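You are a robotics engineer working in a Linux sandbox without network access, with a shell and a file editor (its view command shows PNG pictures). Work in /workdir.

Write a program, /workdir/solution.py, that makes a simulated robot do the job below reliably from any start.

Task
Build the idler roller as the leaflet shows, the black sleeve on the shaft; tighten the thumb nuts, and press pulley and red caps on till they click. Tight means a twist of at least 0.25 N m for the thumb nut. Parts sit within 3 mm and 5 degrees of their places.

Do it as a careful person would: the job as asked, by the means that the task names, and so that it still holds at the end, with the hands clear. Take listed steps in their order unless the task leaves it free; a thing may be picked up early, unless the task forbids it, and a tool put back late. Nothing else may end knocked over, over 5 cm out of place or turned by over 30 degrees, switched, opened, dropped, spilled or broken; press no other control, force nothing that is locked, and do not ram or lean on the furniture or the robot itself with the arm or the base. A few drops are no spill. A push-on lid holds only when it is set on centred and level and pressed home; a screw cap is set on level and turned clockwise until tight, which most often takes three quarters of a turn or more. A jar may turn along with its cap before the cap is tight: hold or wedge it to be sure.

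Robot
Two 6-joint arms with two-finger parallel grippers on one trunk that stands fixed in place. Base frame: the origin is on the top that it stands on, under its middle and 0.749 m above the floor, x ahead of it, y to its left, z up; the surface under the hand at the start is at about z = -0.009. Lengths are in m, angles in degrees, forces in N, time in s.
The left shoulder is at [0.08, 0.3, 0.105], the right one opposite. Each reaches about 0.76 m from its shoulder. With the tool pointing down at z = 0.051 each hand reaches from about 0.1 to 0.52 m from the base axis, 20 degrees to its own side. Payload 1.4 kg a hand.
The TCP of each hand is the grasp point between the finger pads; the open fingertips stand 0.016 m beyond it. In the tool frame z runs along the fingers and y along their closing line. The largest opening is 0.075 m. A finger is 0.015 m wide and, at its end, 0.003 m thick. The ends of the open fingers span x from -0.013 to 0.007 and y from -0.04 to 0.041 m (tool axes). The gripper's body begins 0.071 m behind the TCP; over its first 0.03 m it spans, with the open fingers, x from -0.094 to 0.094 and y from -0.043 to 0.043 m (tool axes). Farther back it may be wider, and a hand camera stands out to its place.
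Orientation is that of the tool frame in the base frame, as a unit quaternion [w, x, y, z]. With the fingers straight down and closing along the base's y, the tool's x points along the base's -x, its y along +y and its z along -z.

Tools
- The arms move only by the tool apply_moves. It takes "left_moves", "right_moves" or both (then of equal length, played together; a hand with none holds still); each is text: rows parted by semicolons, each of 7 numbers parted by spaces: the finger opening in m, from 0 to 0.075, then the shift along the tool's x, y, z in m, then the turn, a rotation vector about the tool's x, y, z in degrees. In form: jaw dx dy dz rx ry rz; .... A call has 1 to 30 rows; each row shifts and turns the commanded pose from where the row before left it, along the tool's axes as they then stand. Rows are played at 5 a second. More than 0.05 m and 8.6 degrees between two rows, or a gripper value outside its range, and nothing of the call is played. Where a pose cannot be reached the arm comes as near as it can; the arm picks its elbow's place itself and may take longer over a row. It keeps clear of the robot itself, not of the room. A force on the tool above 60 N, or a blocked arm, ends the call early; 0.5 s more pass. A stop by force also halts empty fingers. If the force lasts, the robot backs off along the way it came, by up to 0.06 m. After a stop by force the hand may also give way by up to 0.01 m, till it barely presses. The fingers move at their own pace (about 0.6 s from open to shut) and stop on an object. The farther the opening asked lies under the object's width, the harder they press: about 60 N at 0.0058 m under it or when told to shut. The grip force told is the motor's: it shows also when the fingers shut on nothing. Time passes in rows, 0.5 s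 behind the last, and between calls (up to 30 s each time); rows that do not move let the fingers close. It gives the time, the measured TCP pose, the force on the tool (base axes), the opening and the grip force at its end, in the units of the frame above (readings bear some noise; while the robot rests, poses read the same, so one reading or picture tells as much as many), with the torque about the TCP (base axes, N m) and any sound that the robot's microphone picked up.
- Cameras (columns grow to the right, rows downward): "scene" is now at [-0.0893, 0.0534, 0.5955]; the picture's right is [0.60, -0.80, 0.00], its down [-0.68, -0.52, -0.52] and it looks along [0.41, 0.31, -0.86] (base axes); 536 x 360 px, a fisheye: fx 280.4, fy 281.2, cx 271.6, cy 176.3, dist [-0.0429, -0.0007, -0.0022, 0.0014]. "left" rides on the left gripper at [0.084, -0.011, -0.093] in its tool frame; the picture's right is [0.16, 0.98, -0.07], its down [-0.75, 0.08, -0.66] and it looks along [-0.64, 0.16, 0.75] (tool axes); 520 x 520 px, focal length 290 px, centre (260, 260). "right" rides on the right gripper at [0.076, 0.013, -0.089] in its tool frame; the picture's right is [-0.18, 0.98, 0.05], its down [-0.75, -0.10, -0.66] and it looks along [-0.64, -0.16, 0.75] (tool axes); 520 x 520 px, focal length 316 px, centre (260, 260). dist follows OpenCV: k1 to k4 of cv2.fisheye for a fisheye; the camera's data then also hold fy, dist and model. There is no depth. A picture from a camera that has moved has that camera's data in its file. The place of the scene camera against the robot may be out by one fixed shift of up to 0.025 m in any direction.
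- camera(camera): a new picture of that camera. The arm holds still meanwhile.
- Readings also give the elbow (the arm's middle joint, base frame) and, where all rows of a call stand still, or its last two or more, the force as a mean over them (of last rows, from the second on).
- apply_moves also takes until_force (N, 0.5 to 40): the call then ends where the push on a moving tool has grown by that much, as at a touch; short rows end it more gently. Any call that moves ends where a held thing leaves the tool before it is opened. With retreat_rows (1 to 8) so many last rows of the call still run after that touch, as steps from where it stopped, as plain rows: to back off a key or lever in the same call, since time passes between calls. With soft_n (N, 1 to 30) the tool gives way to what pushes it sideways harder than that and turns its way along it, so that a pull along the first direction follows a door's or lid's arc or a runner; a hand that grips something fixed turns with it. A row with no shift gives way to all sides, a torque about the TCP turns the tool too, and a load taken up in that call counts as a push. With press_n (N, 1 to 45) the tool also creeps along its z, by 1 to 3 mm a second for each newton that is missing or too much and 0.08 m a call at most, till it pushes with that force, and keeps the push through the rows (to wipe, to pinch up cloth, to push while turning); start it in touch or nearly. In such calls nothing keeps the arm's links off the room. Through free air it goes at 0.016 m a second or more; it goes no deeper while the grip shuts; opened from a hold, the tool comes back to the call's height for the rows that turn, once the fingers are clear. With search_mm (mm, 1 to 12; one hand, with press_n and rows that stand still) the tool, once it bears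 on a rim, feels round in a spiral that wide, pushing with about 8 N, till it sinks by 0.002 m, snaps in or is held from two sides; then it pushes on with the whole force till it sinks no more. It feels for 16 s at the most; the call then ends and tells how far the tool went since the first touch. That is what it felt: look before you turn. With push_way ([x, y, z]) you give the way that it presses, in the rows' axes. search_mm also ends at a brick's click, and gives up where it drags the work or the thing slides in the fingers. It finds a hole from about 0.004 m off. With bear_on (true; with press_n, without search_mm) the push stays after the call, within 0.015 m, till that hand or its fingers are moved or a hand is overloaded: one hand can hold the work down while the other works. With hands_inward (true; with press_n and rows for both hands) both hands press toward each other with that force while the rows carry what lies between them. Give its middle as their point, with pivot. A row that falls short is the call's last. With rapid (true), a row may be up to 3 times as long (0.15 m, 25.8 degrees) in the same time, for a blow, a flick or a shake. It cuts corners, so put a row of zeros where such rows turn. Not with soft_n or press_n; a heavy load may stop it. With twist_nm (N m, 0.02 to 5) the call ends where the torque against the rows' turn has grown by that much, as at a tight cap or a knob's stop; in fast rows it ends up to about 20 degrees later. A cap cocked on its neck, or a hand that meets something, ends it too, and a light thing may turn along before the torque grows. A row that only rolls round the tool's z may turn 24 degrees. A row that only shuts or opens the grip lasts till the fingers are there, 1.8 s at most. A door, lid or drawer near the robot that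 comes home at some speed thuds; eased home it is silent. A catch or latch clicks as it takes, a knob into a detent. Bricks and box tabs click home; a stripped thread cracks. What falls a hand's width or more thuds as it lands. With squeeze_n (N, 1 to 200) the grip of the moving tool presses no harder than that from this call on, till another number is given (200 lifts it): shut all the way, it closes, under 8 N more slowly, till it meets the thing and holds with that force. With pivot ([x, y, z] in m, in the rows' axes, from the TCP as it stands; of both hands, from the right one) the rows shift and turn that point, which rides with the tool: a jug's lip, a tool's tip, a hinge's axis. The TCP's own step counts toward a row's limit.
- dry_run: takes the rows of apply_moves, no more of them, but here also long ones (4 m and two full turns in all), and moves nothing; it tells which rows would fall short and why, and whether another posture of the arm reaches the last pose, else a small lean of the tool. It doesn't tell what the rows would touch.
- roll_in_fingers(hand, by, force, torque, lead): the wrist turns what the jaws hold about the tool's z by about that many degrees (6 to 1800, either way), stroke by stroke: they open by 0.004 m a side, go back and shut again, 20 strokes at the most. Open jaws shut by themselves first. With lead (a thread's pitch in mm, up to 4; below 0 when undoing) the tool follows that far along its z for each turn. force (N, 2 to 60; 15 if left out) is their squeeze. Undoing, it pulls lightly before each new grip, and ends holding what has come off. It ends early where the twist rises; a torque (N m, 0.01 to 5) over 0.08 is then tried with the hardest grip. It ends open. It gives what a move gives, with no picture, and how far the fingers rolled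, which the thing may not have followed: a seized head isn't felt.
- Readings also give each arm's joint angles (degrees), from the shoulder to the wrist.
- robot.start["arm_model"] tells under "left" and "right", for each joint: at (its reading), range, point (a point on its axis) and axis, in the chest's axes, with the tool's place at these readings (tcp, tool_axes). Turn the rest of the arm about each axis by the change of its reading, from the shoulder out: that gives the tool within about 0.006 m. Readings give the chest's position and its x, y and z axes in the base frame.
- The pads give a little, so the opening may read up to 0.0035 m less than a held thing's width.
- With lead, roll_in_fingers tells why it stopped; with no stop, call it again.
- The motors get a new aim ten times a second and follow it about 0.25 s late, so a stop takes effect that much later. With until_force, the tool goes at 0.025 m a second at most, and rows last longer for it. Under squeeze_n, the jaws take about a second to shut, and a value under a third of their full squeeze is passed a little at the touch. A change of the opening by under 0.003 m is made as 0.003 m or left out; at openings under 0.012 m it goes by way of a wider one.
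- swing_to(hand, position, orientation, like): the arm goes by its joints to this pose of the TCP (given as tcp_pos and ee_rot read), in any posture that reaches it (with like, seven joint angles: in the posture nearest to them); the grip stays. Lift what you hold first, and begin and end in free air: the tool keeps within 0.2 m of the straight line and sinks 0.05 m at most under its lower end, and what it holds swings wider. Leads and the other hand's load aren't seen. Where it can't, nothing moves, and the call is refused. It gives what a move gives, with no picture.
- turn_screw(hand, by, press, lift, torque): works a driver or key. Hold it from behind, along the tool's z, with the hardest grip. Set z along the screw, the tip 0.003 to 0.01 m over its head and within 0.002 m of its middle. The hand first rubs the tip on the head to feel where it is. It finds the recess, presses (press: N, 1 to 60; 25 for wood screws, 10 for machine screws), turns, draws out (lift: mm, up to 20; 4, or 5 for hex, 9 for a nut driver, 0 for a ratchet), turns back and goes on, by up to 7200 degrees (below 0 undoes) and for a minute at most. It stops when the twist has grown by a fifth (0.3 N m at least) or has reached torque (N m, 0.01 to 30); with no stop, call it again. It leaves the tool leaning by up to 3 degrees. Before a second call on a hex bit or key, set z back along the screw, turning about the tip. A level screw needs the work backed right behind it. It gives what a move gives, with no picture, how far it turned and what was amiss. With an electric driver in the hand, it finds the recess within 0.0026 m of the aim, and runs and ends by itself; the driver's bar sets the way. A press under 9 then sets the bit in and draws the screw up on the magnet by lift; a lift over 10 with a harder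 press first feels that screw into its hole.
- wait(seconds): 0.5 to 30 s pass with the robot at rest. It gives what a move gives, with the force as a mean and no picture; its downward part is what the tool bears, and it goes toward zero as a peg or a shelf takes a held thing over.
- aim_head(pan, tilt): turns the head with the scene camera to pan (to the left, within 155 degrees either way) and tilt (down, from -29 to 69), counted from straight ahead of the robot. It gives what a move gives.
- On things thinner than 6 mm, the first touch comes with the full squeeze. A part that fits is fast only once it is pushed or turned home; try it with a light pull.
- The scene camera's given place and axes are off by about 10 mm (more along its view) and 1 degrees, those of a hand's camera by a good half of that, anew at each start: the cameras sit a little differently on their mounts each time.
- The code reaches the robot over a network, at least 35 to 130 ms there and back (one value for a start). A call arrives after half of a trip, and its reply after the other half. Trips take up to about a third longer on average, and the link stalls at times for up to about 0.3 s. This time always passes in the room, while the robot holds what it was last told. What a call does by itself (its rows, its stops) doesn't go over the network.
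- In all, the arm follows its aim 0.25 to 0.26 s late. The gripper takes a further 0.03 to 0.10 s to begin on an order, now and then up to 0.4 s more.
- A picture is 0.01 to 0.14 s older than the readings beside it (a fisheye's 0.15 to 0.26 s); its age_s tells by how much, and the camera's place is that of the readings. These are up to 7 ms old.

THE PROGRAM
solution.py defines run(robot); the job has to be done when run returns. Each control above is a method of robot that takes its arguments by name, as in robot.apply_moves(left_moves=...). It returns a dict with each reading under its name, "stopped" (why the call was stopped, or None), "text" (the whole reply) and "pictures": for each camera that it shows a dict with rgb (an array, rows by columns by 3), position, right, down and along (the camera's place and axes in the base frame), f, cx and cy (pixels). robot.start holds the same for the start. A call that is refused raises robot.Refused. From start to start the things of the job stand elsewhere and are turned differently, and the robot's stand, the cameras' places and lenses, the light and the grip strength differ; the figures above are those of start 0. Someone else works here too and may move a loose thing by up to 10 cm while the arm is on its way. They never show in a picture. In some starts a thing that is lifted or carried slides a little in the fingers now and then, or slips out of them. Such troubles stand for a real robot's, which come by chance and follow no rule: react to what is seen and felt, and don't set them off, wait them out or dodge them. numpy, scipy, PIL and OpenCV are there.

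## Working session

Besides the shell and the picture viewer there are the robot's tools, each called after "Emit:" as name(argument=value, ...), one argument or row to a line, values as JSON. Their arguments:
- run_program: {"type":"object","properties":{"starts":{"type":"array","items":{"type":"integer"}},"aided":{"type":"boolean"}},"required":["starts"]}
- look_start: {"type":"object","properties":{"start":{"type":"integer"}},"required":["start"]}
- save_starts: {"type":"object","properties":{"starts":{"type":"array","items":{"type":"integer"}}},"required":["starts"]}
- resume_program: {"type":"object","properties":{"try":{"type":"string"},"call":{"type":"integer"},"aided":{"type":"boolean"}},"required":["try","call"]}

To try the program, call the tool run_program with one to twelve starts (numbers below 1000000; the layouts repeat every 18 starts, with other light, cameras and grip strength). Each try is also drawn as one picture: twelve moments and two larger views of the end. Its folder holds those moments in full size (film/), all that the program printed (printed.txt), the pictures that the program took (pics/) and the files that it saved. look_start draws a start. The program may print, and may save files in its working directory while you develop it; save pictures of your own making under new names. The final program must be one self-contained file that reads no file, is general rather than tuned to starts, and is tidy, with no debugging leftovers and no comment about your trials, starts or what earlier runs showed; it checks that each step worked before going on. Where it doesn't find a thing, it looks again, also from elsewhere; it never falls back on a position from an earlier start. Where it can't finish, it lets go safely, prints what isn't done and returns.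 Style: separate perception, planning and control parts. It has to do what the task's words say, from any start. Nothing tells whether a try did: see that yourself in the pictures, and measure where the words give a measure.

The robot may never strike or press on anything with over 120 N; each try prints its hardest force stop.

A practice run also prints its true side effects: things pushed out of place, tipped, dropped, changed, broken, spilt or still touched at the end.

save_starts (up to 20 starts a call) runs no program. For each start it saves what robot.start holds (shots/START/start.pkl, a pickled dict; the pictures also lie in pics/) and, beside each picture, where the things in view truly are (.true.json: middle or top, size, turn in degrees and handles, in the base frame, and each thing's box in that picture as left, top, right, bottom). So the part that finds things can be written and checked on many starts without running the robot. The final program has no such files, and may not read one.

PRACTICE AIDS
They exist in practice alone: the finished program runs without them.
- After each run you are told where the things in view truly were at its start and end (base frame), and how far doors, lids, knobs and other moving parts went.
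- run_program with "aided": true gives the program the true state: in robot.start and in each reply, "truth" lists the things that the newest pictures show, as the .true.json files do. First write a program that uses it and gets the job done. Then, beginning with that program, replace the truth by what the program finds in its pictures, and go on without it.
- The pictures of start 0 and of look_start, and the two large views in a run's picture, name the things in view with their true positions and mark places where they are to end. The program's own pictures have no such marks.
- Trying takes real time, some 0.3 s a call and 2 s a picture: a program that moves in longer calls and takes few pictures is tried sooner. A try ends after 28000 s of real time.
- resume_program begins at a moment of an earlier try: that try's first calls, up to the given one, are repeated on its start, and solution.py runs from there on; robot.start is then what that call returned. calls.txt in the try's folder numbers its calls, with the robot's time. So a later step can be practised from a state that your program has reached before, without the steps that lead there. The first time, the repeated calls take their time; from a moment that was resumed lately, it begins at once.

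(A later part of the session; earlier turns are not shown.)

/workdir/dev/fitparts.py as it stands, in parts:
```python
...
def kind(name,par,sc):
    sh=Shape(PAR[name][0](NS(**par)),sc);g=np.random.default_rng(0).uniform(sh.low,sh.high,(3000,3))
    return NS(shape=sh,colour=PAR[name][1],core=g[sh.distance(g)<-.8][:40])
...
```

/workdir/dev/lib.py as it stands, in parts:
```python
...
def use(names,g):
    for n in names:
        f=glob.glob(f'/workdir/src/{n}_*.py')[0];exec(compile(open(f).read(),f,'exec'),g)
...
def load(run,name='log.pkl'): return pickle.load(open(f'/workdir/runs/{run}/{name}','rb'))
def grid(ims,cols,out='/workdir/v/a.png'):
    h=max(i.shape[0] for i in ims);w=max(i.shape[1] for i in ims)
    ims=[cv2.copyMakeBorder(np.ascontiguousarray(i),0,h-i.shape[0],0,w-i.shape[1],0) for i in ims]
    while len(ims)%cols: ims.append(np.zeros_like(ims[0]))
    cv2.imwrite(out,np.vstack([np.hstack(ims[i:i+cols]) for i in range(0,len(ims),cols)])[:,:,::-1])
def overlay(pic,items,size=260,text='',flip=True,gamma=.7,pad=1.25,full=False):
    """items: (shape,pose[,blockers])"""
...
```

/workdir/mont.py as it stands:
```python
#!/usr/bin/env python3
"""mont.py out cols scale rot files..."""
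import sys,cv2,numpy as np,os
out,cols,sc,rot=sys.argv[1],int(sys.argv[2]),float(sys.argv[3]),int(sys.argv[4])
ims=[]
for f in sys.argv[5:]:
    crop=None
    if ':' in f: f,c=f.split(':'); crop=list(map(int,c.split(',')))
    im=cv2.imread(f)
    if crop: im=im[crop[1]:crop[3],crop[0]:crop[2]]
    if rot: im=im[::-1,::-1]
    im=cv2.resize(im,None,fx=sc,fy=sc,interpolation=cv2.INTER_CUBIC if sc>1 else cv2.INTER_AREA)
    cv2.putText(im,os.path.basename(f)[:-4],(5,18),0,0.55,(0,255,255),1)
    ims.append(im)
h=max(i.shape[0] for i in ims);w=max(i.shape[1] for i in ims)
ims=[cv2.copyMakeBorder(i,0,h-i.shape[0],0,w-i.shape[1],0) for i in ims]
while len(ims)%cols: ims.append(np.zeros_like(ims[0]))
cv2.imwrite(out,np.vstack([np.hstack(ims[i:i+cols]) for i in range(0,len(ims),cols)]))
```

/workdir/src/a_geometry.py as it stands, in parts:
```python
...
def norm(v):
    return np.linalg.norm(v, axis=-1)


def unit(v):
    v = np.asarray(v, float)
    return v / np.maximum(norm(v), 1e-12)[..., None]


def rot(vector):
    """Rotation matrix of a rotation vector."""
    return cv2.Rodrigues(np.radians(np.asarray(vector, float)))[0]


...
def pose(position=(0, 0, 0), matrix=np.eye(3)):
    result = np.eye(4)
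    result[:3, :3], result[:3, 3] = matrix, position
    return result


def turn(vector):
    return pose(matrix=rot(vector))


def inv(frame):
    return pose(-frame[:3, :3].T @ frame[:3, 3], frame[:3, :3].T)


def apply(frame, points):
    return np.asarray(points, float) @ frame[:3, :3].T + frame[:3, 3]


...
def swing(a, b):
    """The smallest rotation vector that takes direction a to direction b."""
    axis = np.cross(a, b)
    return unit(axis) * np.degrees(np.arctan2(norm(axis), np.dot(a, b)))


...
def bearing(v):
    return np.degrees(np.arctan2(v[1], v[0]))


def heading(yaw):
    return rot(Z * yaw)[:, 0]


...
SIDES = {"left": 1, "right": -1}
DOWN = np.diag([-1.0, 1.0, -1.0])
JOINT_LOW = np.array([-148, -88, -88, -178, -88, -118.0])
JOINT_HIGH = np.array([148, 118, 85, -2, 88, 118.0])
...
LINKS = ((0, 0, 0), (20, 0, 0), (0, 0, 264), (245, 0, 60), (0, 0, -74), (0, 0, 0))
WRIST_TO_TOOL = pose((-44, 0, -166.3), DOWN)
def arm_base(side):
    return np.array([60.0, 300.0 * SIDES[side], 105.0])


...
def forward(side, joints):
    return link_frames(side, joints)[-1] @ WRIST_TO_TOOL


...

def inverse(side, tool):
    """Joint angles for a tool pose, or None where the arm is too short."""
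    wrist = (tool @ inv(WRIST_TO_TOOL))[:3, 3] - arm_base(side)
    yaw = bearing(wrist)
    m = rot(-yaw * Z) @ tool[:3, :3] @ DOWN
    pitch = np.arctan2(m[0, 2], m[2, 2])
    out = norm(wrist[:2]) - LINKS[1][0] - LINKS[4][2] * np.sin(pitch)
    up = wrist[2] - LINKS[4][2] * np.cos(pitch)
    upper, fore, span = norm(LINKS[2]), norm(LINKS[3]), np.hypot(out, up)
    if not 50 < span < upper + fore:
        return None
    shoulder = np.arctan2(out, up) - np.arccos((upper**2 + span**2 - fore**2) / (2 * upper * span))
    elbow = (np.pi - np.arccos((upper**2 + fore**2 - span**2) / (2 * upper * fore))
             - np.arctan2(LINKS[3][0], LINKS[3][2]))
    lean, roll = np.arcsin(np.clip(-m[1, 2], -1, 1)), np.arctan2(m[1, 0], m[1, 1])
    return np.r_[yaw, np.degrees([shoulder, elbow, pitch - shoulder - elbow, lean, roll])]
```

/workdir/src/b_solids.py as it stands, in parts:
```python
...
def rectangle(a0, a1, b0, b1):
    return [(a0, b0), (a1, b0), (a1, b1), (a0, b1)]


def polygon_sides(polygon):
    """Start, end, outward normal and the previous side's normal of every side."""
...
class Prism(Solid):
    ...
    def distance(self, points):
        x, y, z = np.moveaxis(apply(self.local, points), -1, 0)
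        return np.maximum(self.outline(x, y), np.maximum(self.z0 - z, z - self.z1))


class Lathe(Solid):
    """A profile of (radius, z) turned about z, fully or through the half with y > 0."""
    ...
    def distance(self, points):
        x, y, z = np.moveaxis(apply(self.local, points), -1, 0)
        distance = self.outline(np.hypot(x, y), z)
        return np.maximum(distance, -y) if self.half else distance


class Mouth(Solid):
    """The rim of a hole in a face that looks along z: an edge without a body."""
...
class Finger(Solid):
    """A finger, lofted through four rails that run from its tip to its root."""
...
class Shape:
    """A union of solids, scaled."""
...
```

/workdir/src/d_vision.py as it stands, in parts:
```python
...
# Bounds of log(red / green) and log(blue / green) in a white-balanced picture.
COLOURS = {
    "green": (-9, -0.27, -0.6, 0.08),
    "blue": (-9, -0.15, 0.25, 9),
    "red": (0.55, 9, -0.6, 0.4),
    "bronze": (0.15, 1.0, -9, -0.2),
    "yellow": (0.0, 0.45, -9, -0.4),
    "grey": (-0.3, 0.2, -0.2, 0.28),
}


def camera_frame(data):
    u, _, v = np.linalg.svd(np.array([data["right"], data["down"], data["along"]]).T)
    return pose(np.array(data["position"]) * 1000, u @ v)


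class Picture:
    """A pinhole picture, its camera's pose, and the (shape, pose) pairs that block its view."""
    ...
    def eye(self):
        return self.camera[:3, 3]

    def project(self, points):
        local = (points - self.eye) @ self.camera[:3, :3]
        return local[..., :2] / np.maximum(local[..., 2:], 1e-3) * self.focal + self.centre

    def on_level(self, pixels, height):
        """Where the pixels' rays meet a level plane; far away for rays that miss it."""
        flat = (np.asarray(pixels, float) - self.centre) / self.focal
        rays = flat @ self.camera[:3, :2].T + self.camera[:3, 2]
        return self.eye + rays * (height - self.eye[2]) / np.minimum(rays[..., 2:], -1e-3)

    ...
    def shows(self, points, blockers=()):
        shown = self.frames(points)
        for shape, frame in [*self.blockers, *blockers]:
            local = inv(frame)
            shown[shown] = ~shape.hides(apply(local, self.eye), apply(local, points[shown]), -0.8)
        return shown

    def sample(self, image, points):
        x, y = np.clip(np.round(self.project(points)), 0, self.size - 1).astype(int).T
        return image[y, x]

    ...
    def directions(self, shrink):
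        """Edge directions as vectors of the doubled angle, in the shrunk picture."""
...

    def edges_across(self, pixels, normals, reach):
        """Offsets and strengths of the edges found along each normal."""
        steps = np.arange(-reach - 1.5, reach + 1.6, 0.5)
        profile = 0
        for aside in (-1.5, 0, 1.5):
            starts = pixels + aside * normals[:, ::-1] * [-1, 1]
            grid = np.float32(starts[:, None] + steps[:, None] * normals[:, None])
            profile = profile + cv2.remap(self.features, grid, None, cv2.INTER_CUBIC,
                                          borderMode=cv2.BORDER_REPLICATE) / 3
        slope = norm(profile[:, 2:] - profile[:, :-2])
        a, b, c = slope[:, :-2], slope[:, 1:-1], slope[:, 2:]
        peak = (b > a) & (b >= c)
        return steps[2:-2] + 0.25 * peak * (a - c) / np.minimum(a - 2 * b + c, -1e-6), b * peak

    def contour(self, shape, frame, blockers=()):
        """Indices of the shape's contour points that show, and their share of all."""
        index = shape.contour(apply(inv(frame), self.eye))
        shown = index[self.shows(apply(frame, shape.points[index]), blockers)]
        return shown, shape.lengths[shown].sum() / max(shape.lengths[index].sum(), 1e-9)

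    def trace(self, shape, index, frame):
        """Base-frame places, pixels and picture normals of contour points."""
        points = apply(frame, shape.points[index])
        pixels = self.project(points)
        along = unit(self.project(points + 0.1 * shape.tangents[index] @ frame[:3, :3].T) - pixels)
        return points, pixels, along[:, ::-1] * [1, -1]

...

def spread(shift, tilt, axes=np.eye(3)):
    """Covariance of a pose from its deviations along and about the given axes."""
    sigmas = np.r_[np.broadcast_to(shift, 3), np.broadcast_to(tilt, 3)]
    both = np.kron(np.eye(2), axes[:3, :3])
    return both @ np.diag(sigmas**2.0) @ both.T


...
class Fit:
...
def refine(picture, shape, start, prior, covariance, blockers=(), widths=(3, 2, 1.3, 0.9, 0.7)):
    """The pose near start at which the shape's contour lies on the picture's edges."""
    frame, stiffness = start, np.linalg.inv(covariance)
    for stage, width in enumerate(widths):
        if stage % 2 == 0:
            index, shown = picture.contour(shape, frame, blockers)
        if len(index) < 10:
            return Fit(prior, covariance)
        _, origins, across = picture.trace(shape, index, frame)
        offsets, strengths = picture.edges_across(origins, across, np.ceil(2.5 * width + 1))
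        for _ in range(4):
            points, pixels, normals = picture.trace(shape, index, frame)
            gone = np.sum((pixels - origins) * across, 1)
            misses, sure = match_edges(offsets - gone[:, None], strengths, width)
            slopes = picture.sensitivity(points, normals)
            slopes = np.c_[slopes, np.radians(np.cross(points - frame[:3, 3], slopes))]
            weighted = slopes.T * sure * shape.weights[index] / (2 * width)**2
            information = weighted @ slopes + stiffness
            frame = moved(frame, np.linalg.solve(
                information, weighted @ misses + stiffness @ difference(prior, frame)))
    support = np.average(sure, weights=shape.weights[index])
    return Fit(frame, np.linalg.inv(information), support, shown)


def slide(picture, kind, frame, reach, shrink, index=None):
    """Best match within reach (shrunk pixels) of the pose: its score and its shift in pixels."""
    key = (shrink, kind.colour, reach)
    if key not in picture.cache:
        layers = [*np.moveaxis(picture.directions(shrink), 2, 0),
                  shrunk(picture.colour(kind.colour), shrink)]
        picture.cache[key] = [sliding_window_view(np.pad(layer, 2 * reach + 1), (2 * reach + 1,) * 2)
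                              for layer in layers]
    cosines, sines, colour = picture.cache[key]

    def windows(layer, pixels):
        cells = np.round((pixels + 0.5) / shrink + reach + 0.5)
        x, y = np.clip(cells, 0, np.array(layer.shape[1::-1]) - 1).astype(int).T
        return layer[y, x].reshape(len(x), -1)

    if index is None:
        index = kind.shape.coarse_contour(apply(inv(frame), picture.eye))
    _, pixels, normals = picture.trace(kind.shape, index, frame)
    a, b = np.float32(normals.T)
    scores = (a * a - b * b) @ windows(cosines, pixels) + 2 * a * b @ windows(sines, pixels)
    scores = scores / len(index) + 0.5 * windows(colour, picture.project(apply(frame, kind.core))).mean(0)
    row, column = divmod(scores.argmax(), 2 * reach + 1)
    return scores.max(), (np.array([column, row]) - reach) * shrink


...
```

View /workdir/v/a.png

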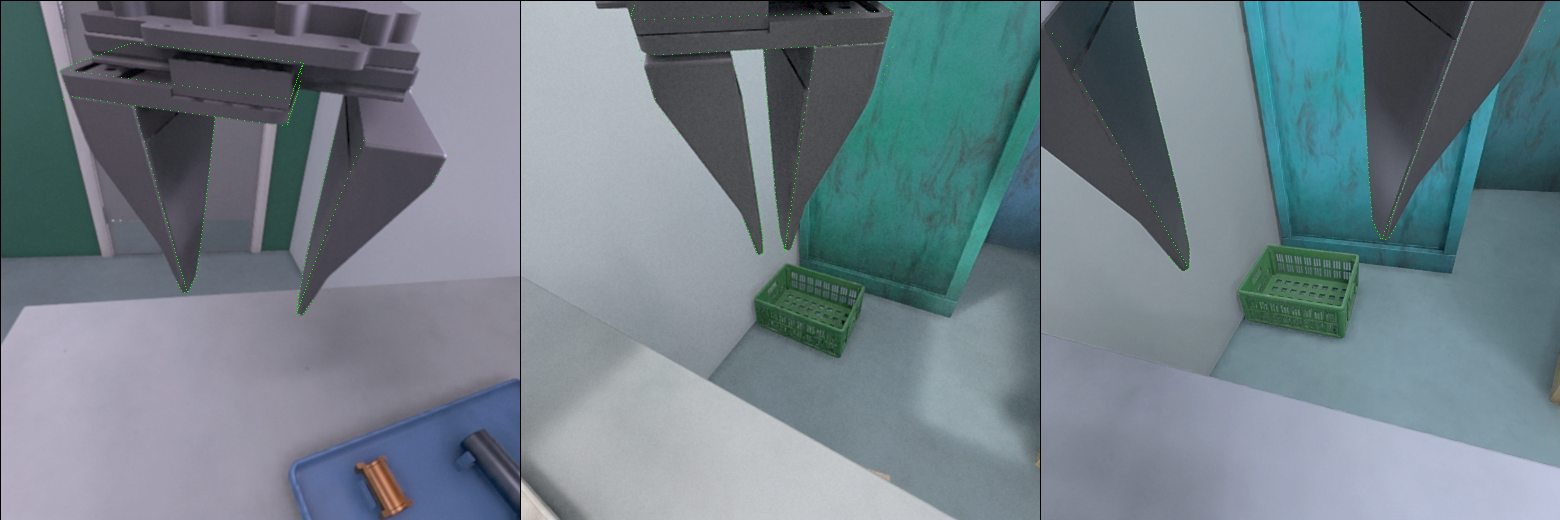

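```bash
cd /workdir; python3 - <<'E'
import re
s=open('src/a_geometry.py').read()
s=s[:s.index('def inverse(side')]+'''def inverse(side, tools):
    """Joint angles for a tool pose, or an array of poses; not a number where out of reach."""
    x, y, z = np.moveaxis((tools @ inv(WRIST_TO_TOOL))[..., :3, 3] - arm_base(side), -1, 0)
    yaw = np.arctan2(y, x)
    a, b, c = np.moveaxis(tools[..., :3, :3] @ DOWN, (-2, -1), (0, 1))
    a, b = np.cos(yaw) * a + np.sin(yaw) * b, np.cos(yaw) * b - np.sin(yaw) * a
    pitch, lean, roll = np.arctan2(a[2], c[2]), np.arcsin(np.clip(-b[2], -1, 1)), np.arctan2(b[0], b[1])
    out = np.hypot(x, y) - LINKS[1][0] - LINKS[4][2] * np.sin(pitch)
    up = z - LINKS[4][2] * np.cos(pitch)
    upper, fore, span = norm(LINKS[2]), norm(LINKS[3]), np.hypot(out, up)
    span = np.where((span > 50) & (span < upper + fore), span, np.nan)
    shoulder = np.arctan2(out, up) - np.arccos((upper**2 + span**2 - fore**2) / (2 * upper * span))
    elbow = (np.pi - np.arccos((upper**2 + fore**2 - span**2) / (2 * upper * fore))
             - np.arctan2(LINKS[3][0], LINKS[3][2]))
    return np.degrees(np.stack([yaw, shoulder, elbow, pitch - shoulder - elbow, lean, roll], -1))


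'''
open('src/a_geometry.py','w').write(s)
E
cat > src/c_parts.py <<'E'
# ======================================================================================
# Models: the hand and the parts, at their nominal size
# ======================================================================================

TIP = 15.0
FINGER_RAILS = np.array([
    [(7.0, 0.0, TIP), (8.7, 0.9, -11.2), (8.2, 3.6, -51.7), (6.2, 5.3, -63.6)],
    [(7.0, 2.8, TIP), (6.8, 7.8, -11.2), (7.3, 25.1, -51.7), (6.5, 26.0, -63.6)],
    [(-5.1, 1.2, TIP), (-26.2, 4.7, -9.0), (-49.6, 12.4, -35.0), (-79.1, 21.0, -63.0)],
    [(-5.1, 0.0, TIP), (-26.2, 0.7, -9.0), (-49.6, 2.4, -35.0), (-79.1, 6.0, -63.0)]])

PEDESTAL_X, STUD_Y, AXIS_Z, STUD_TOP = 56.8, 28.0, 34.0, 60.0
SHELL_HALF, SHAFT_HALF, HEAD, SLEEVE_HALF, PULLEY_HALF = 15.2, 83.0, 4.5, 40.0, 8.1
EAR, ARCH, NIPPLE_TOP, NUT_HEIGHT, RED_HEIGHT = 11.6, 17.4, 25.1, 20.0, 12.3
TRAY_FLOOR, TRAY_RIM = 4.0, 14.0


@functools.lru_cache(maxsize=64)
def hand_shape(side, opening):
    half, way = opening / 2, SIDES[side]
    fingers = [Finger((FINGER_RAILS + half * Y) * [1, sign, 1]) for sign in (1, -1)]
    plate = Prism(rectangle(-31, 6.6, way * (half - 35.6), way * (half + 23.6)), -69.8, -63.6)
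    shape = Shape(fingers + [plate, Prism(rectangle(-80, -8, -47, 47), -110, -72, spacing=20)])
    x, _, z = shape.points.T
    shape.weights *= ((x > -11) | (z > -40)) * (z > -71) * np.where(shape.sharp & (z < -55), 0.4, 1)
    return shape


def mirrored(profile):
    return profile + [(radius, -z) for radius, z in reversed(profile)]


def bed_solids():
    solids = [Prism(rectangle(-99.8, 99.8, -47.8, 47.8), 0.7, 7.4, spacing=4)]
    pedestal = ([(-38.7, 8), (38.7, 8), (38.7, AXIS_Z)] + arc((0, AXIS_Z), 11.3, 0, -180)
                + [(-38.7, AXIS_Z)])
    for x in (-PEDESTAL_X, PEDESTAL_X):
        solids.append(Prism(pedestal, x - 11.8, x + 11.8, ALONG_X, spacing=2.5))
        solids += [Lathe(rectangle(0, 2.4, AXIS_Z, STUD_TOP - 1.5), pose((x, y, 0)), facets=20)
                   for y in (-STUD_Y, STUD_Y)]
    return solids


def cap_solids():
    body = ([(38.7, 0.3), (38.7, EAR)] + arc((0, 0), ARCH, 42, 138, 10)
            + [(-38.7, EAR), (-38.7, 0.3)] + arc((0, 0), 11.4, 178.5, 1.5, 12))
    nipple = [(0, ARCH - 0.2), (2.7, ARCH - 0.2), (2.7, 24.5), (2.1, NIPPLE_TOP), (0, NIPPLE_TOP)]
    holes = [Mouth(3.25, pose((0, y, EAR - 0.25))) for y in (-STUD_Y, STUD_Y)]
    return [Prism(body, -11.8, 11.8, ALONG_X), Lathe(nipple, facets=20)] + holes


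def grasps(contact, closing, approach, width, depths, tilts, aside=0.0):
    """Ways to hold a part: (contact point, tool pose from that point, width, tilt).

    The fingertips stand a depth beyond the contact, which lies aside along the tool's x.
    """
    axes = np.array([np.cross(closing, approach), closing, approach]).T
    return [(np.array(contact, float), pose(matrix=axes @ rot(Y * tilt)) @ pose((-aside, 0, depth - TIP)),
             width, tilt) for tilt in tilts for depth in depths]


SPINS = [turn(Z * spin) for spin in range(0, 360, 10)]
HALF_TURN = [np.eye(4), turn(Z * 180)]
SPINS_AND_FLIPS = SPINS + [turn(X * 180) @ spin for spin in SPINS]
TILTS = range(-50, 51, 10)


@dataclass(eq=False)
class Kind:
    """A kind of part. Its rests are the turns it can lie in, the usual ones first."""

    name: str
    colour: str
    solids: list
    symmetries: list
    rests: list
    holds: list = ()
    count: int = 1
    usual: int = 1
    size_doubt: float = 0.005   # share by which its apparent size misleads about its distance

    def resize(self, scale):
        self.shape = shape = Shape(self.solids, scale)
        inner = np.random.default_rng(0).uniform(shape.low, shape.high, (1500, 3))
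        self.core = inner[shape.distance(inner) < -0.8][:40]
        self.grasps = np.array([pose(contact * scale) @ tool for contact, tool, _, _ in self.holds])
        self.widths = np.array([width * scale for _, _, width, _ in self.holds])
        return self

    @property
    def round(self):
        return len(self.symmetries) >= len(SPINS)

    def lying(self, rest, yaw, floor):
        """The pose of the part as it lies on a floor point."""
        matrix = rot(Z * yaw) @ rot(rest)
        points = self.shape.points @ matrix.T
        return pose(floor - np.r_[(matrix @ self.shape.middle)[:2], points[:, 2].min()], matrix)

    def nearest(self, frame, other):
        """Of the poses that look the same as frame, the one turned most like other."""
        same = frame @ np.array(self.symmetries)
        best = same[np.argmax(np.sum(same[:, :3, :3] * other[:3, :3], (1, 2)))]
        if self.round:
            return pose(best[:3, 3], rot(swing(other[:3, 2], best[:3, 2])) @ other[:3, :3])
        return best


BED = Kind("bed", "green", bed_solids(), HALF_TURN, [X * 0], size_doubt=0.0015)
SHELL = Kind(
    "shell", "bronze",
    [Lathe(mirrored([(7.4, SHELL_HALF), (14.1, SHELL_HALF), (14.85, 14.45), (14.85, 13.3),
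                     (14.1, 12.6), (11.0, 12.6)]), half=True)],
    [np.eye(4), turn(Y * 180)], [X * 90, X * -90, X * 0],
    grasps((0, 8, 0), Z, Y, 30.4, (4, 2), range(-100, 101, 10))
    + grasps((0, 2, 0), X, -Y, 22.0, (1.2,), (0,), aside=-2),
    count=4, usual=2)
SHAFT = Kind(
    "shaft", "grey",
    [Lathe([(0, -SHAFT_HALF), (9.9, -SHAFT_HALF), (10.6, 0.7 - SHAFT_HALF), (10.6, 3.6 - SHAFT_HALF),
            (9.9, 4.3 - SHAFT_HALF), (6.6, 4.3 - SHAFT_HALF), (6.6, SHAFT_HALF - 1),
            (5.5, SHAFT_HALF), (0, SHAFT_HALF)], spacing=3)],
    SPINS, [X * 90], grasps((0, 0, -3), Y, X, 13.5, (6,), TILTS), size_doubt=0.03)
SLEEVE = Kind(
    "sleeve", "grey", [Lathe(mirrored([(7.2, SLEEVE_HALF), (11.6, SLEEVE_HALF), (11.8, 39.8)]), spacing=2.5)],
    SPINS_AND_FLIPS, [X * 90, X * 0], grasps((0, 0, 0), Y, X, 24.0, (11, 7), TILTS, aside=-3))
PULLEY = Kind(
    "pulley", "yellow",
    [Lathe(mirrored([(7.3, 7.3), (8.1, PULLEY_HALF), (19.8, PULLEY_HALF), (20, 7.9), (20, 6),
                     (15.3, 1.4)]), facets=56)],
    SPINS_AND_FLIPS, [X * 90, X * 0], grasps((0, 0, 0), Y, X, 40.0, (9,), TILTS, aside=-1.5))
CAP = Kind(
    "bearing cap", "green", cap_solids(), HALF_TURN, [X * 0, Y * 90],
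    grasps((0, 30, 6), X, -Z, 24.0, (4, 2), TILTS), count=2, size_doubt=0.003)
NUT = Kind(
    "thumb nut", "grey",
    [Lathe([(3.3, 0), (7.3, 0), (7.3, 10.5), (12.3, 11.1), (12.3, 19.2), (11.5, NUT_HEIGHT),
            (3.3, NUT_HEIGHT)])],
    SPINS, [X * 0, X * 90, X * 180], grasps((0, 0, 15.5), Y, -Z, 24.5, (4,), TILTS),
    count=4, size_doubt=0.03)
RED_CAP = Kind(
    "red cap", "red", [Lathe([(0, 0), (7, 0), (7, 9.9), (5, RED_HEIGHT), (0, RED_HEIGHT)], facets=32)],
    SPINS, [X * 0, X * 90, X * 180], grasps((0, 0, 6.5), Y, -Z, 14.0, (3.5, 2), TILTS),
    count=2, size_doubt=0.01)
PARTS = (SHELL, SHAFT, SLEEVE, PULLEY, CAP, NUT, RED_CAP)


E
cat > /tmp/a.py <<'E'
exec(open('/workdir/dev/lib.py').read());use('abcd',globals())
for pitch in (0,10,20,30,38,50):
  for yaw in (0,90):
    out=[]
    for z in (10,60,110):
        r=[x for x in range(50,800,5) if (lambda a:(a>JOINT_LOW+4).all() and (a<JOINT_HIGH-4).all())(inverse('left',pose((60+x,300,z),rot(-Y*pitch)@rot(Z*yaw)@DOWN)))]
        out.append((min(r),max(r)))
    print(pitch,yaw,out)
print(inverse('left',forward('left',[10,20,30,-40,15,70])))
E
python3 /tmp/a.py; python3 mont.py v/a.png 2 1.4 0 $(ls runs/006_start4/pics/*scene*.png | tail -2|head -1):130,20,330,200 shots/16/pics/000_scene.png:240,70,440,250 shots/9/pics/000_scene.png:200,50,440,250  shots/17/pics/000_scene.png:160,30,400,230
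```

```text
0 0 [(50, 465), (50, 430), (70, 380)]
0 90 [(50, 505), (50, 475), (105, 425)]
10 0 [(50, 510), (50, 490), (60, 455)]
10 90 [(50, 555), (50, 535), (90, 505)]
20 0 [(50, 555), (50, 535), (55, 510)]
20 90 [(50, 595), (70, 580), (90, 560)]
30 0 [(70, 600), (50, 580), (55, 560)]
30 90 [(50, 640), (85, 625), (105, 605)]
38 0 [(105, 635), (80, 620), (70, 595)]
38 90 [(50, 670), (100, 660), (115, 640)]
50 0 [(220, 680), (140, 670), (105, 650)]
50 90 [(70, 715), (120, 705), (135, 690)]
[ 10.  20.  30. -40.  15.  70.]
```

View /workdir/v/a.png

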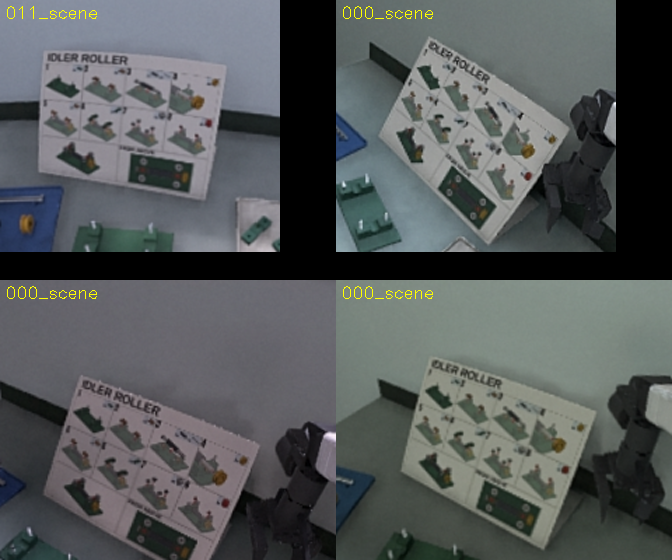

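```bash
cd /workdir; python3 - <<'E'
s=open('src/d_vision.py').read()
a=s.index('COLOURS = {');b=s.index('def camera_frame')
s=s[:a]+'''COLOURS = {
    "green": (-9, -0.18, -0.6, 0.04),
    "blue": (-9, -0.12, 0.18, 9),
    "red": (0.5, 9, -0.7, 0.4),
    "bronze": (0.15, 0.8, -9, -0.22),
    "yellow": (0.05, 0.55, -9, -0.35),
    "grey": (-0.2, 0.17, -0.17, 0.2),
}


'''+s[b:]
s+='''# ======================================================================================
# Perception: finding things in a picture
# ======================================================================================

def surroundings(picture, shape, frame, distance=4.0):
    """Pixels on a ring a little outside the shape's outline."""
    hull = cv2.convexHull(np.float32(picture.project(apply(frame, shape.points[::3]))))[:, 0]
    ring = np.vstack([hull, hull[:1]])
    along = np.r_[0, np.cumsum(norm(np.diff(ring, axis=0)))]
    at = np.linspace(0, along[-1], 48, endpoint=False)
    ring = np.c_[np.interp(at, along, ring[:, 0]), np.interp(at, along, ring[:, 1])]
    normals = np.array([normal for _, _, normal, _ in polygon_sides(ring)])
    ring += normals * max(3.0, distance * picture.focal / norm(frame[:3, 3] - picture.eye))
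    x, y = np.clip(np.round(ring), 0, picture.size - 1).astype(int).T
    return y, x


def looks_like(picture, kind, frame, blockers=()):
    """Whether the inside of the outline has the colour of that kind of part."""
    core = apply(frame, kind.core)
    core = core[picture.shows(core, blockers)]
    if len(core) < 3:
        return True
    if picture.sample(picture.colour(kind.colour), core).mean() < 0.4:
        return False
    light = picture.features[..., 0]
    if kind is SLEEVE:
        return np.percentile(picture.sample(light, core), 25) < 0.6 * np.percentile(light, 90)
    if kind is NUT and abs(frame[2, 2]) > 0.7:
        face = frame @ pose(Z * NUT.shape.high[2] * (frame[2, 2] > 0))
        hole, rim = (apply(face, [heading(a) * r for a in range(0, 360, 30)]) for r in (2, 5.3))
        if picture.shows(hole, blockers).all() and frame[2, 3] < 30:
            return np.median(picture.sample(light, hole)) < 0.85 * np.median(picture.sample(light, rim))
    return True


def stands_out(picture, kind, frame):
    """Whether the outline parts a thing from its surroundings, unlike a patch of something else."""
    ring = surroundings(picture, kind.shape, frame)
    if kind.colour != "grey":
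        return picture.colour(kind.colour)[ring].mean() < 0.35
    if kind is NUT:
        return True
    inside = picture.sample(picture.features, apply(frame, kind.core))
    outside = np.median(picture.features[ring], 0)
    return np.median(norm((inside - outside) * [1, 2, 2])) > 0.25 * outside[0]


def detect(picture, kind, floor, rests, where=lambda point: True, blockers=(), least=0.7):
    """All things of a kind that lie on the floor height in one of the rests, best first."""
    shape, reach = kind.shape, 14

    def shrink_at(point):
        return max(1, round(2 * shape.radius * picture.focal / norm(point - picture.eye) / 60))

    def best_of(rest, yaws, point, shrink, cells):
        frames = [kind.lying(rest, yaw, np.r_[point[:2], floor]) for yaw in yaws]
        results = [slide(picture, kind, frame, cells, shrink) for frame in frames]
        best = int(np.argmax([score for score, _ in results]))
        score, shift = results[best]
        return score, yaws[best], picture.on_level(picture.project(point) + shift, point[2])

    def worth_trying(pixel, point, shrink):
        size = reach + 0.5 * shape.radius * picture.focal / norm(point - picture.eye) / shrink
        (x0, y0), (x1, y1) = np.maximum(pixel / shrink + [[-size], [size]], 0).astype(int)
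        edges = norm(picture.directions(shrink)[y0:y1, x0:x1]) > 0.4
        colour = picture.colour(kind.colour)[y0 * shrink:y1 * shrink, x0 * shrink:x1 * shrink]
        return edges.sum() > 25 and colour.sum() > (shape.radius * picture.focal / norm(point - picture.eye))**2 / 8

    found = []
    for rest in rests:
        height = apply(kind.lying(rest, 0, Z * floor), shape.middle)[2]
        step = 10 if shape.radius > 40 else 20
        upright = kind.round and abs(rot(rest)[2, 2]) > 0.9
        yaws = [0] if upright else range(0, 360 if kind in (SHAFT, NUT, RED_CAP) or rest[1] else 180, step)
        leads, row = [], 10
        while row < picture.size[1]:
            shrink = shrink_at(picture.on_level([picture.centre[0], row], height))
            pixels = np.array([(x, row) for x in range(10, picture.size[0], 2 * reach * shrink - 3)])
            points = picture.on_level(pixels, height)
            leads += [best_of(rest, yaws, point, shrink, reach)
                      for pixel, point, shown in zip(pixels, points, picture.shows(points))
                      if shown and where(point) and worth_trying(pixel, point, shrink)]
            row += 2 * reach * shrink - 3
        tried = []
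        for score, yaw, point in sorted(leads, key=lambda lead: -lead[0]):
            if score < 0.5 or len(tried) > kind.count + 3:
                break
            if any(norm(point - other) < 12 for other in tried):
                continue
            tried.append(point)
            for share in (1, 0.5, 0.25):
                near = [yaw + step * share * k + flip for k in (0, -1, 1)
                        for flip in ((0, 180) if kind is SHAFT else (0,))]
                shrink = max(1, round(shrink_at(point) * max(share, 0.5)))
                _, yaw, point = best_of(rest, near[:1] if upright else near, point, shrink, 7)
            start = kind.lying(rest, yaw, np.r_[point[:2], floor])
            doubt = spread((15, 15, 5), (2, 2, 15))
            if kind is SHELL and start[2, 1] < -0.5:
                doubt = doubt + spread(0, (0, 0, 15), start)
            fit = refine(picture, shape, start, start, doubt, blockers, (4, 3, 2, 1.3, 0.9, 0.7))
            if (fit.support > least and fit.shown > 0.75 and stands_out(picture, kind, fit.pose)
                    and looks_like(picture, kind, fit.pose, blockers)):
                found.append(fit)
    kept = []
    for fit in sorted(found, key=lambda fit: -fit.support):
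        if not any(overlap(kind, fit.pose, kind, other.pose) for other in kept):
            kept.append(fit)
    return kept


def overlap(kind, frame, other, other_frame, slack=3.0):
    """Whether two things would take up the same room."""
    core = apply(inv(other_frame) @ frame, kind.core)
    return np.mean(other.shape.distance(core) < slack) > 0.3


def fit_mount(side, shots):
    """The hand camera's pose in the tool frame and its colour cast, from views of the fingers.

    Each shot is a picture whose camera pose is the stated one in the tool frame, and the opening.
    """
    shifts = np.array(list(itertools.product(np.arange(-18, 19, 2.0), np.arange(-10, 11, 1.5),
                                             np.arange(-18, 19, 2.0))))
    scores = 0
    for picture, opening in shots:
        shape = hand_shape(side, opening)
        index = shape.contour(picture.eye)
        points, _, normals = picture.trace(shape, index[shape.weights[index] > 0.5][::3], np.eye(4))
        wanted = np.c_[normals[:, 0]**2 - normals[:, 1]**2, 2 * normals.prod(1)]
        pixels = np.float32((picture.project(points + shifts[:, None]) + 0.5) / 4 - 0.5)
        scores = scores + np.sum(cv2.remap(picture.directions(4), pixels, None, cv2.INTER_LINEAR) * wanted, (1, 2))
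    lever = np.eye(6)
    lever[:3, 3:] = np.radians(np.cross(np.eye(3), -picture.eye)).T
    doubt = lever @ spread((6, 3, 6), 0.35) @ lever.T
    start = pose(shifts[np.argmax(scores)])
    for widths in ((5, 3, 2), (2, 1.3, 0.9)):
        fit, supports = Fit(np.eye(4), doubt), []
        for picture, opening in shots:
            fit = refine(picture, hand_shape(side, opening), start, fit.pose, fit.covariance, widths=widths)
            start = fit.pose
            supports.append(fit.support)
    greys = []
    for picture, opening in shots:
        pads = [(x, sign * opening / 2, z) for sign in (1, -1) for x in range(-18, 3, 2) for z in range(-35, -8, 2)]
        greys.append(picture.sample(picture.rgb, apply(fit.pose, pads)).mean(0))
    white = np.mean(greys, 0)
    return inv(fit.pose) @ picture.camera, white / white[1], np.mean(supports)


def head_picture(data):
    """The fisheye's picture as a pinhole camera that looks straight down would take it."""
    fisheye = camera_frame(data)
    camera = pose(fisheye[:3, 3], np.array([-Y, -X, -Z]).T)
    focal, centre, size = 260.0, (440.5, 520.5), (880, 520)
    pixels = np.dstack(np.meshgrid(np.arange(size[0]), np.arange(size[1]))) + 0.5
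    rays = np.dstack([(pixels - centre) / focal, np.ones(size[::-1])]) @ camera[:3, :3].T @ fisheye[:3, :3]
    theta = np.arctan2(norm(rays[..., :2]), rays[..., 2])
    radius = theta * np.polyval([*data["dist"][::-1], 1], theta**2)
    source = unit(rays[..., :2]) * radius[..., None] * [data["f"], data["fy"]] + [data["cx"], data["cy"]]
    rgb = cv2.remap(data["rgb"], np.float32(source - 0.5), None, cv2.INTER_CUBIC)
    picture = Picture(rgb, focal, centre, camera)
    bench = np.array([(x, y, 0.0) for x in range(60, 420, 10) for y in range(-450, 451, 10)])
    colours = picture.sample(cv2.blur(rgb, (3, 3)), bench) + 1.0
    colours = colours[colours[:, 1] > np.median(colours[:, 1])]
    picture.white = np.float32(np.median(colours / colours[:, 1:2], 0))
    return picture


'''
open('src/d_vision.py','w').write(s)
E
cat > dev/testdet.py <<'E'
exec(open('/workdir/dev/lib.py').read());use('abcd',globals())
NAMES={'bearing shell':SHELL,'idler shaft':SHAFT,'roller sleeve':SLEEVE,'belt pulley':PULLEY,'bearing cap':CAP,'thumb nut':NUT,'nipple cap':RED_CAP,'bearing bed':BED}
V=[v for v in pickle.load(open('/workdir/dev/views.pkl','rb')) if v['tag']!='bedsmall'][::3];sc=None;ims=[];ST={k.name:[0,0,0,0.] for k in NAMES.values()}
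for v in V:
    if v['sc']!=sc: sc=v['sc'];[k.resize(sc) for k in NAMES.values()]
    p=v['pic'];P=Picture(p['rgb'],p['f'],(p['cx'],p['cy']),v['cam'],blockers=[(hand_shape(v['side'],75),v['tool'])])
    pads=[(x,s*37.5,z) for s in (1,-1) for x in range(-18,3,2) for z in range(-35,-8,2)];w=P.sample(P.rgb,apply(v['tool'],pads)).mean(0);P.white=np.float32(w/w[1])
    for n,k in NAMES.items():
        t0=time.time();F=detect(P,k,v['table']+{BED:0,SHAFT:8,SLEEVE:11}.get(k,4),k.rests[:k.usual],lambda p:norm(p-P.eye)<380);ST[k.name][3]+=(time.time()-t0)/len(V)
        C=[np.array(t['centre'])*1000 for t in v['truth'] if t['name']==n]
        for f in F:
            if not any(norm(c-apply(f.pose,k.shape.middle))<18 for c in C): ST[k.name][1]+=1;ims.append(overlay(P,[(k.shape,f.pose)],190,'FP %s %.2f'%(k.name,f.support),pad=1.8))
            else: ST[k.name][0]+=1
        for c in C:
            ring=c+np.array([heading(a)*k.shape.radius*r for a in range(0,360,30) for r in (.5,1)])
            if norm(c-P.eye)<300 and P.shows(ring).all() and not any(norm(c-apply(f.pose,k.shape.middle))<18 for f in F):
                ST[k.name][2]+=1;ims.append(overlay(P,[(RED_CAP.shape,pose(c))],190,'MISS '+k.name,pad=k.shape.radius/6))
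print(ST);grid(ims[:40],8)
E
time python3 dev/testdet.py
```

```text
{'shell': [32, 2, 0, 0.18584655907194494], 'shaft': [6, 28, 0, 0.24237167633185955], 'sleeve': [5, 1, 1, 0.31432465779579294], 'pulley': [16, 1, 0, 0.0693682694839219], 'bearing cap': [16, 1, 0, 0.19048236992399573], 'thumb nut': [16, 0, 0, 0.18225305363283326], 'red cap': [13, 1, 0, 0.03203949281724833], 'bed': [29, 0, 0, 0.09956138820971472]}
real	1m19.437s
user	1m16.051s
sys	0m0.204s
```

View /workdir/v/a.png

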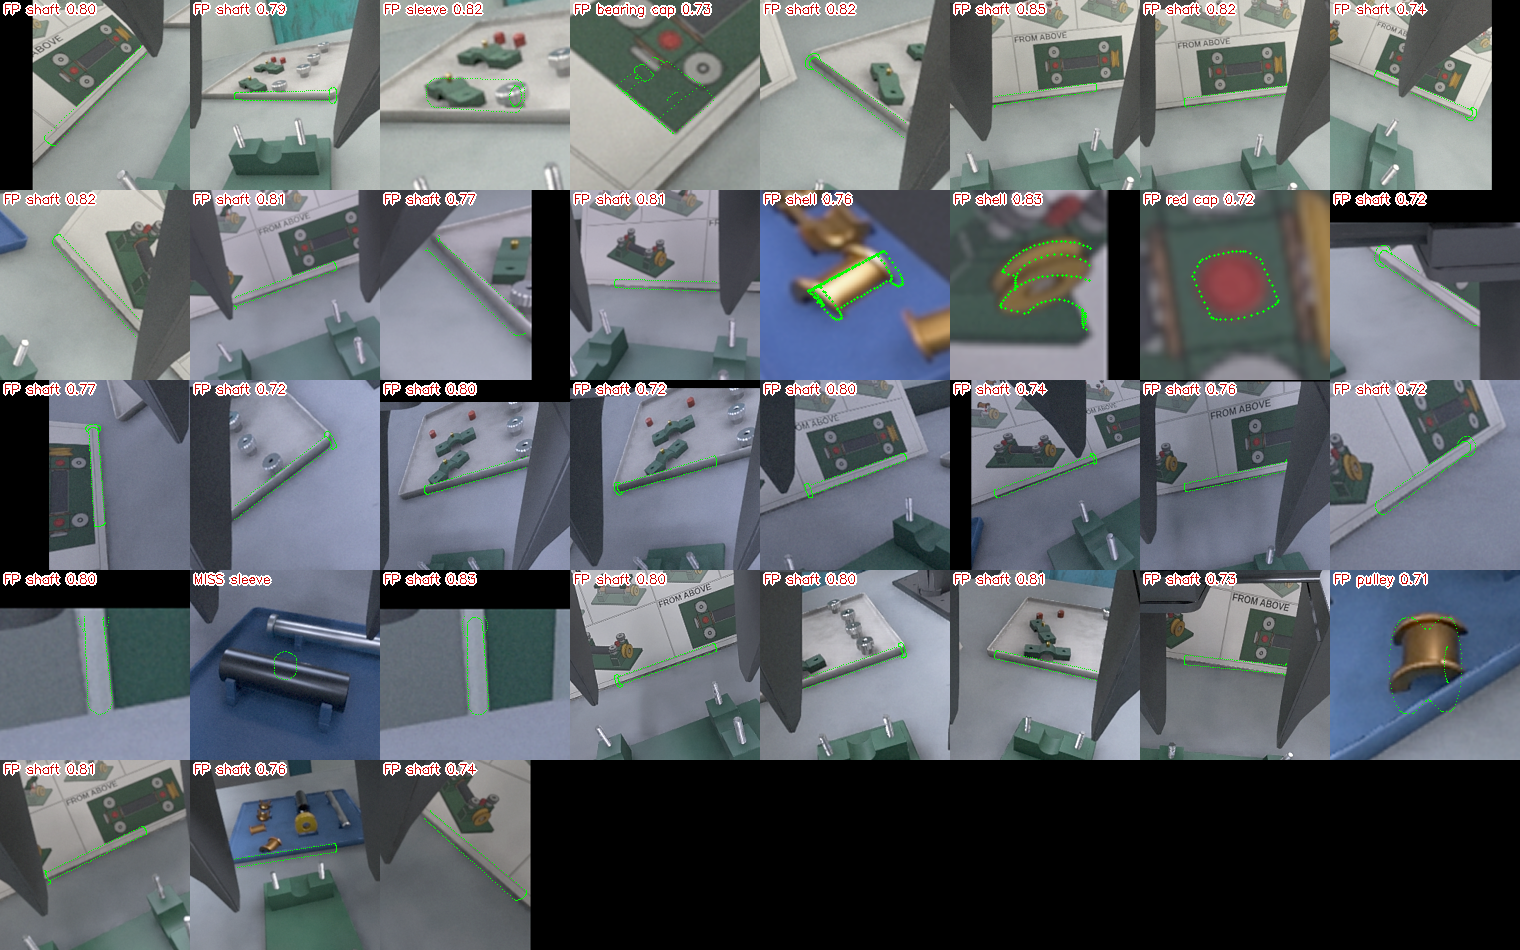

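```bash
cd /workdir; python3 - <<'E'
s=open('src/d_vision.py').read()
s=s.replace('''    support = np.average(sure, weights=shape.weights[index])
''','''    seen = unit(cv2.remap(picture.directions(1), np.float32(pixels[None]), None, cv2.INTER_LINEAR)[0])
    parallel = np.sum(seen * doubled(normals), 1) > 0.6
    support = np.average(sure * parallel, weights=shape.weights[index] + 1e-9)
''')
s=s.replace('''def spread(''','''def doubled(normals):
    a, b = np.moveaxis(normals, -1, 0)
    return np.float32(np.stack([a * a - b * b, 2 * a * b], -1))


def spread(''')
s=s.replace('''    a, b = np.float32(normals.T)
    scores = (a * a - b * b) @ windows(cosines, pixels) + 2 * a * b @ windows(sines, pixels)
''','''    cosine, sine = doubled(normals).T
    scores = cosine @ windows(cosines, pixels) + sine @ windows(sines, pixels)
''')
s=s.replace('''        wanted = np.c_[normals[:, 0]**2 - normals[:, 1]**2, 2 * normals.prod(1)]
        pixels = np.float32((picture.project(points + shifts[:, None]) + 0.5) / 4 - 0.5)
        scores = scores + np.sum(cv2.remap(picture.directions(4), pixels, None, cv2.INTER_LINEAR) * wanted, (1, 2))
''','''        scores = scores + picture.agreement(picture.project(points + shifts[:, None]), normals, 4)
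''')
s=s.replace('''    def edges_across(''','''    def agreement(self, pixels, normals, shrink):
        """For each row of pixels, how well the edges there run across the normals."""
        grid = np.float32((pixels + 0.5) / shrink - 0.5)
        seen = cv2.remap(self.directions(shrink), grid, None, cv2.INTER_LINEAR)
        return np.sum(seen * doubled(normals), 2).mean(1)

    def edges_across(''')
s+='''def find_leaflet(picture, bed):
    """The pose of the card that stands behind the bed, by the outline of its face."""
    half, depth, height = LEAFLET_SIZE
    corners = np.array([(-half, -depth, 0), (half, -depth, 0), (half, 0, height), (-half, 0, height)])
    sides = np.roll(corners, -1, 0) - corners
    points = np.vstack([corners + share * sides for share in np.linspace(0.03, 0.97, 16)])
    tangents = np.tile(unit(sides), (16, 1))
    places = apply(bed, list(itertools.product(range(-220, 221, 7), range(170, 420, 6), [0])))
    best = (-1, None)
    for yaw in np.arange(-40, 41, 2.0):
        axes = rot(Z * yaw) @ bed[:3, :3]
        pixels, ahead = (picture.project(places[:, None] + p @ axes.T) for p in (points, points + tangents))
        scores = picture.agreement(pixels, unit(ahead - pixels)[..., ::-1] * [1, -1], 3)
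        best = max(best, (scores.max(), pose(places[scores.argmax()], axes)), key=lambda b: b[0])
    return best


'''
s=s.replace("260.0, (440.5, 520.5), (880, 520)","260.0, (560.5, 700.5), (1120, 700)")
open('src/d_vision.py','w').write(s)
s=open('src/c_parts.py').read()
s=s.replace("TRAY_FLOOR, TRAY_RIM = 4.0, 14.0\n","TRAY_FLOOR, TRAY_RIM = 4.0, 14.0\nLEAFLET_SIZE = (210.0, 96.0, 265.0)     # half width, half depth, height\n")
open('src/c_parts.py','w').write(s)
E
cat > dev/testhead.py <<'E'
exec(open('/workdir/dev/lib.py').read());use('abcd',globals())
LY=pickle.load(open('dev/layouts.pkl','rb'));BED.resize(.975);ims=[]
LF=Shape([Prism([(-96,0),(96,0),(0,265)],-210,210,ALONG_X,8)])
for st in range(18):
    r=pickle.load(open(f'shots/{st}/start.pkl','rb'));t0=time.time();P=head_picture(r['pictures']['scene'])
    b=[t for t in LY[st] if t['name']=='bearing bed'][0];Tb=pose([b['centre'][0]*1000,b['centre'][1]*1000,-5],rot(Z*(b['yaw']%180-180)))
    F=detect(P,BED,-5,BED.rests,lambda p:100<p[0]<520 and abs(p[1])<520,least=.3);t1=time.time()
    s,T=find_leaflet(P,Tb);l=[t for t in LY[st] if 'leaf' in t['name']]
    print(st,[(round(f.support,2),(f.pose[:3,3]-Tb[:3,3]).round()) for f in F],round(s,2),apply(inv(Tb),T[:3,3])[:2],round(bearing((inv(Tb)@T)[:,0])),[T[:2,3]-np.array(x['centre'][:2])*1000 for x in l],'wall',[round(96-apply(inv(T),arm_base(q))[1]) for q in SIDES],round(t1-t0,1),round(time.time()-t1,1))
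    ims.append(overlay(P,[(LF,T)]+[(BED.shape,f.pose) for f in F],480,str(st),flip=False,full=True)[90:390,50:430])
grid(ims[2:],4)
E
python3 dev/testhead.py
```

```text
0 [(np.float64(0.58), array([18., -6., -9.]))] 0.59 [-45. 284.] 8 [array([ 16.01, -22.54])] wall [702, 546] 0.5 0.9
1 [(np.float64(0.57), array([-12., -22.,  25.])), (np.float64(0.31), array([ 12., -26.,  -5.]))] 0.53 [137. 218.] -6 [array([  5.32, -12.6 ])] wall [584, 688] 0.8 0.8
2 [(np.float64(0.57), array([ 14.,  -8., -54.]))] 0.47 [-87. 194.] 24 [] wall [507, 632] 0.5 0.9
3 [(np.float64(0.53), array([ 30.,  16., -25.]))] 0.54 [ 25. 308.] -2 [] wall [602, 654] 0.5 0.9
4 [(np.float64(0.61), array([-42.,  11.,  26.]))] 0.53 [-38. 242.] -10 [] wall [643, 488] 0.6 0.9
5 [(np.float64(0.58), array([  1.,   9., -27.]))] 0.4 [-108.  284.] 10 [array([ 5.84, 10.93])] wall [643, 706] 0.6 0.9
6 [(np.float64(0.53), array([ 20.,  -7., -40.]))] 0.51 [ 39. 284.] 16 [] wall [711, 597] 0.5 0.9
7 [] 0.52 [-45. 278.] 6 [] wall [664, 633] 0.3 0.9
8 [(np.float64(0.67), array([ 20., -21.,   7.]))] 0.45 [ 32. 314.] -2 [] wall [658, 637] 0.6 0.9
9 [(np.float64(0.57), array([ -7.,  18., -17.]))] 0.63 [ 88. 224.] -6 [] wall [683, 339] 0.4 0.9
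10 [] 0.52 [102. 302.] 12 [] wall [582, 707] 0.4 0.9
11 [(np.float64(0.66), array([ 6., -8., -8.]))] 0.61 [158. 194.] -10 [] wall [579, 631] 0.4 0.9
12 [(np.float64(0.62), array([  1., -27., -15.]))] 0.43 [102. 302.] 16 [array([ -3.02, -11.84])] wall [550, 540] 0.5 0.9
13 [(np.float64(0.52), array([ -0.,  16., -30.]))] 0.5 [-24. 278.] 2 [] wall [649, 576] 0.5 0.9
14 [(np.float64(0.61), array([-2., 14.,  8.]))] 0.55 [ -3. 332.] 2 [] wall [665, 686] 0.6 0.9
15 [(np.float64(0.64), array([-32., -13.,  33.])), (np.float64(0.51), array([-18., -14.,  13.])), (np.float64(0.32), array([-132., -699.,   -1.]))] 0.45 [-73. 260.] 18 [] wall [596, 710] 0.6 0.9
16 [(np.float64(0.62), array([24., 23.,  4.]))] 0.57 [-59. 260.] 10 [] wall [718, 272] 0.5 1.0
17 [(np.float64(0.59), array([ 1., -8., 16.]))] 0.64 [ 39. 278.] -16 [array([ 9.34, -5.  ])] wall [690, 355] 0.5 0.9
```

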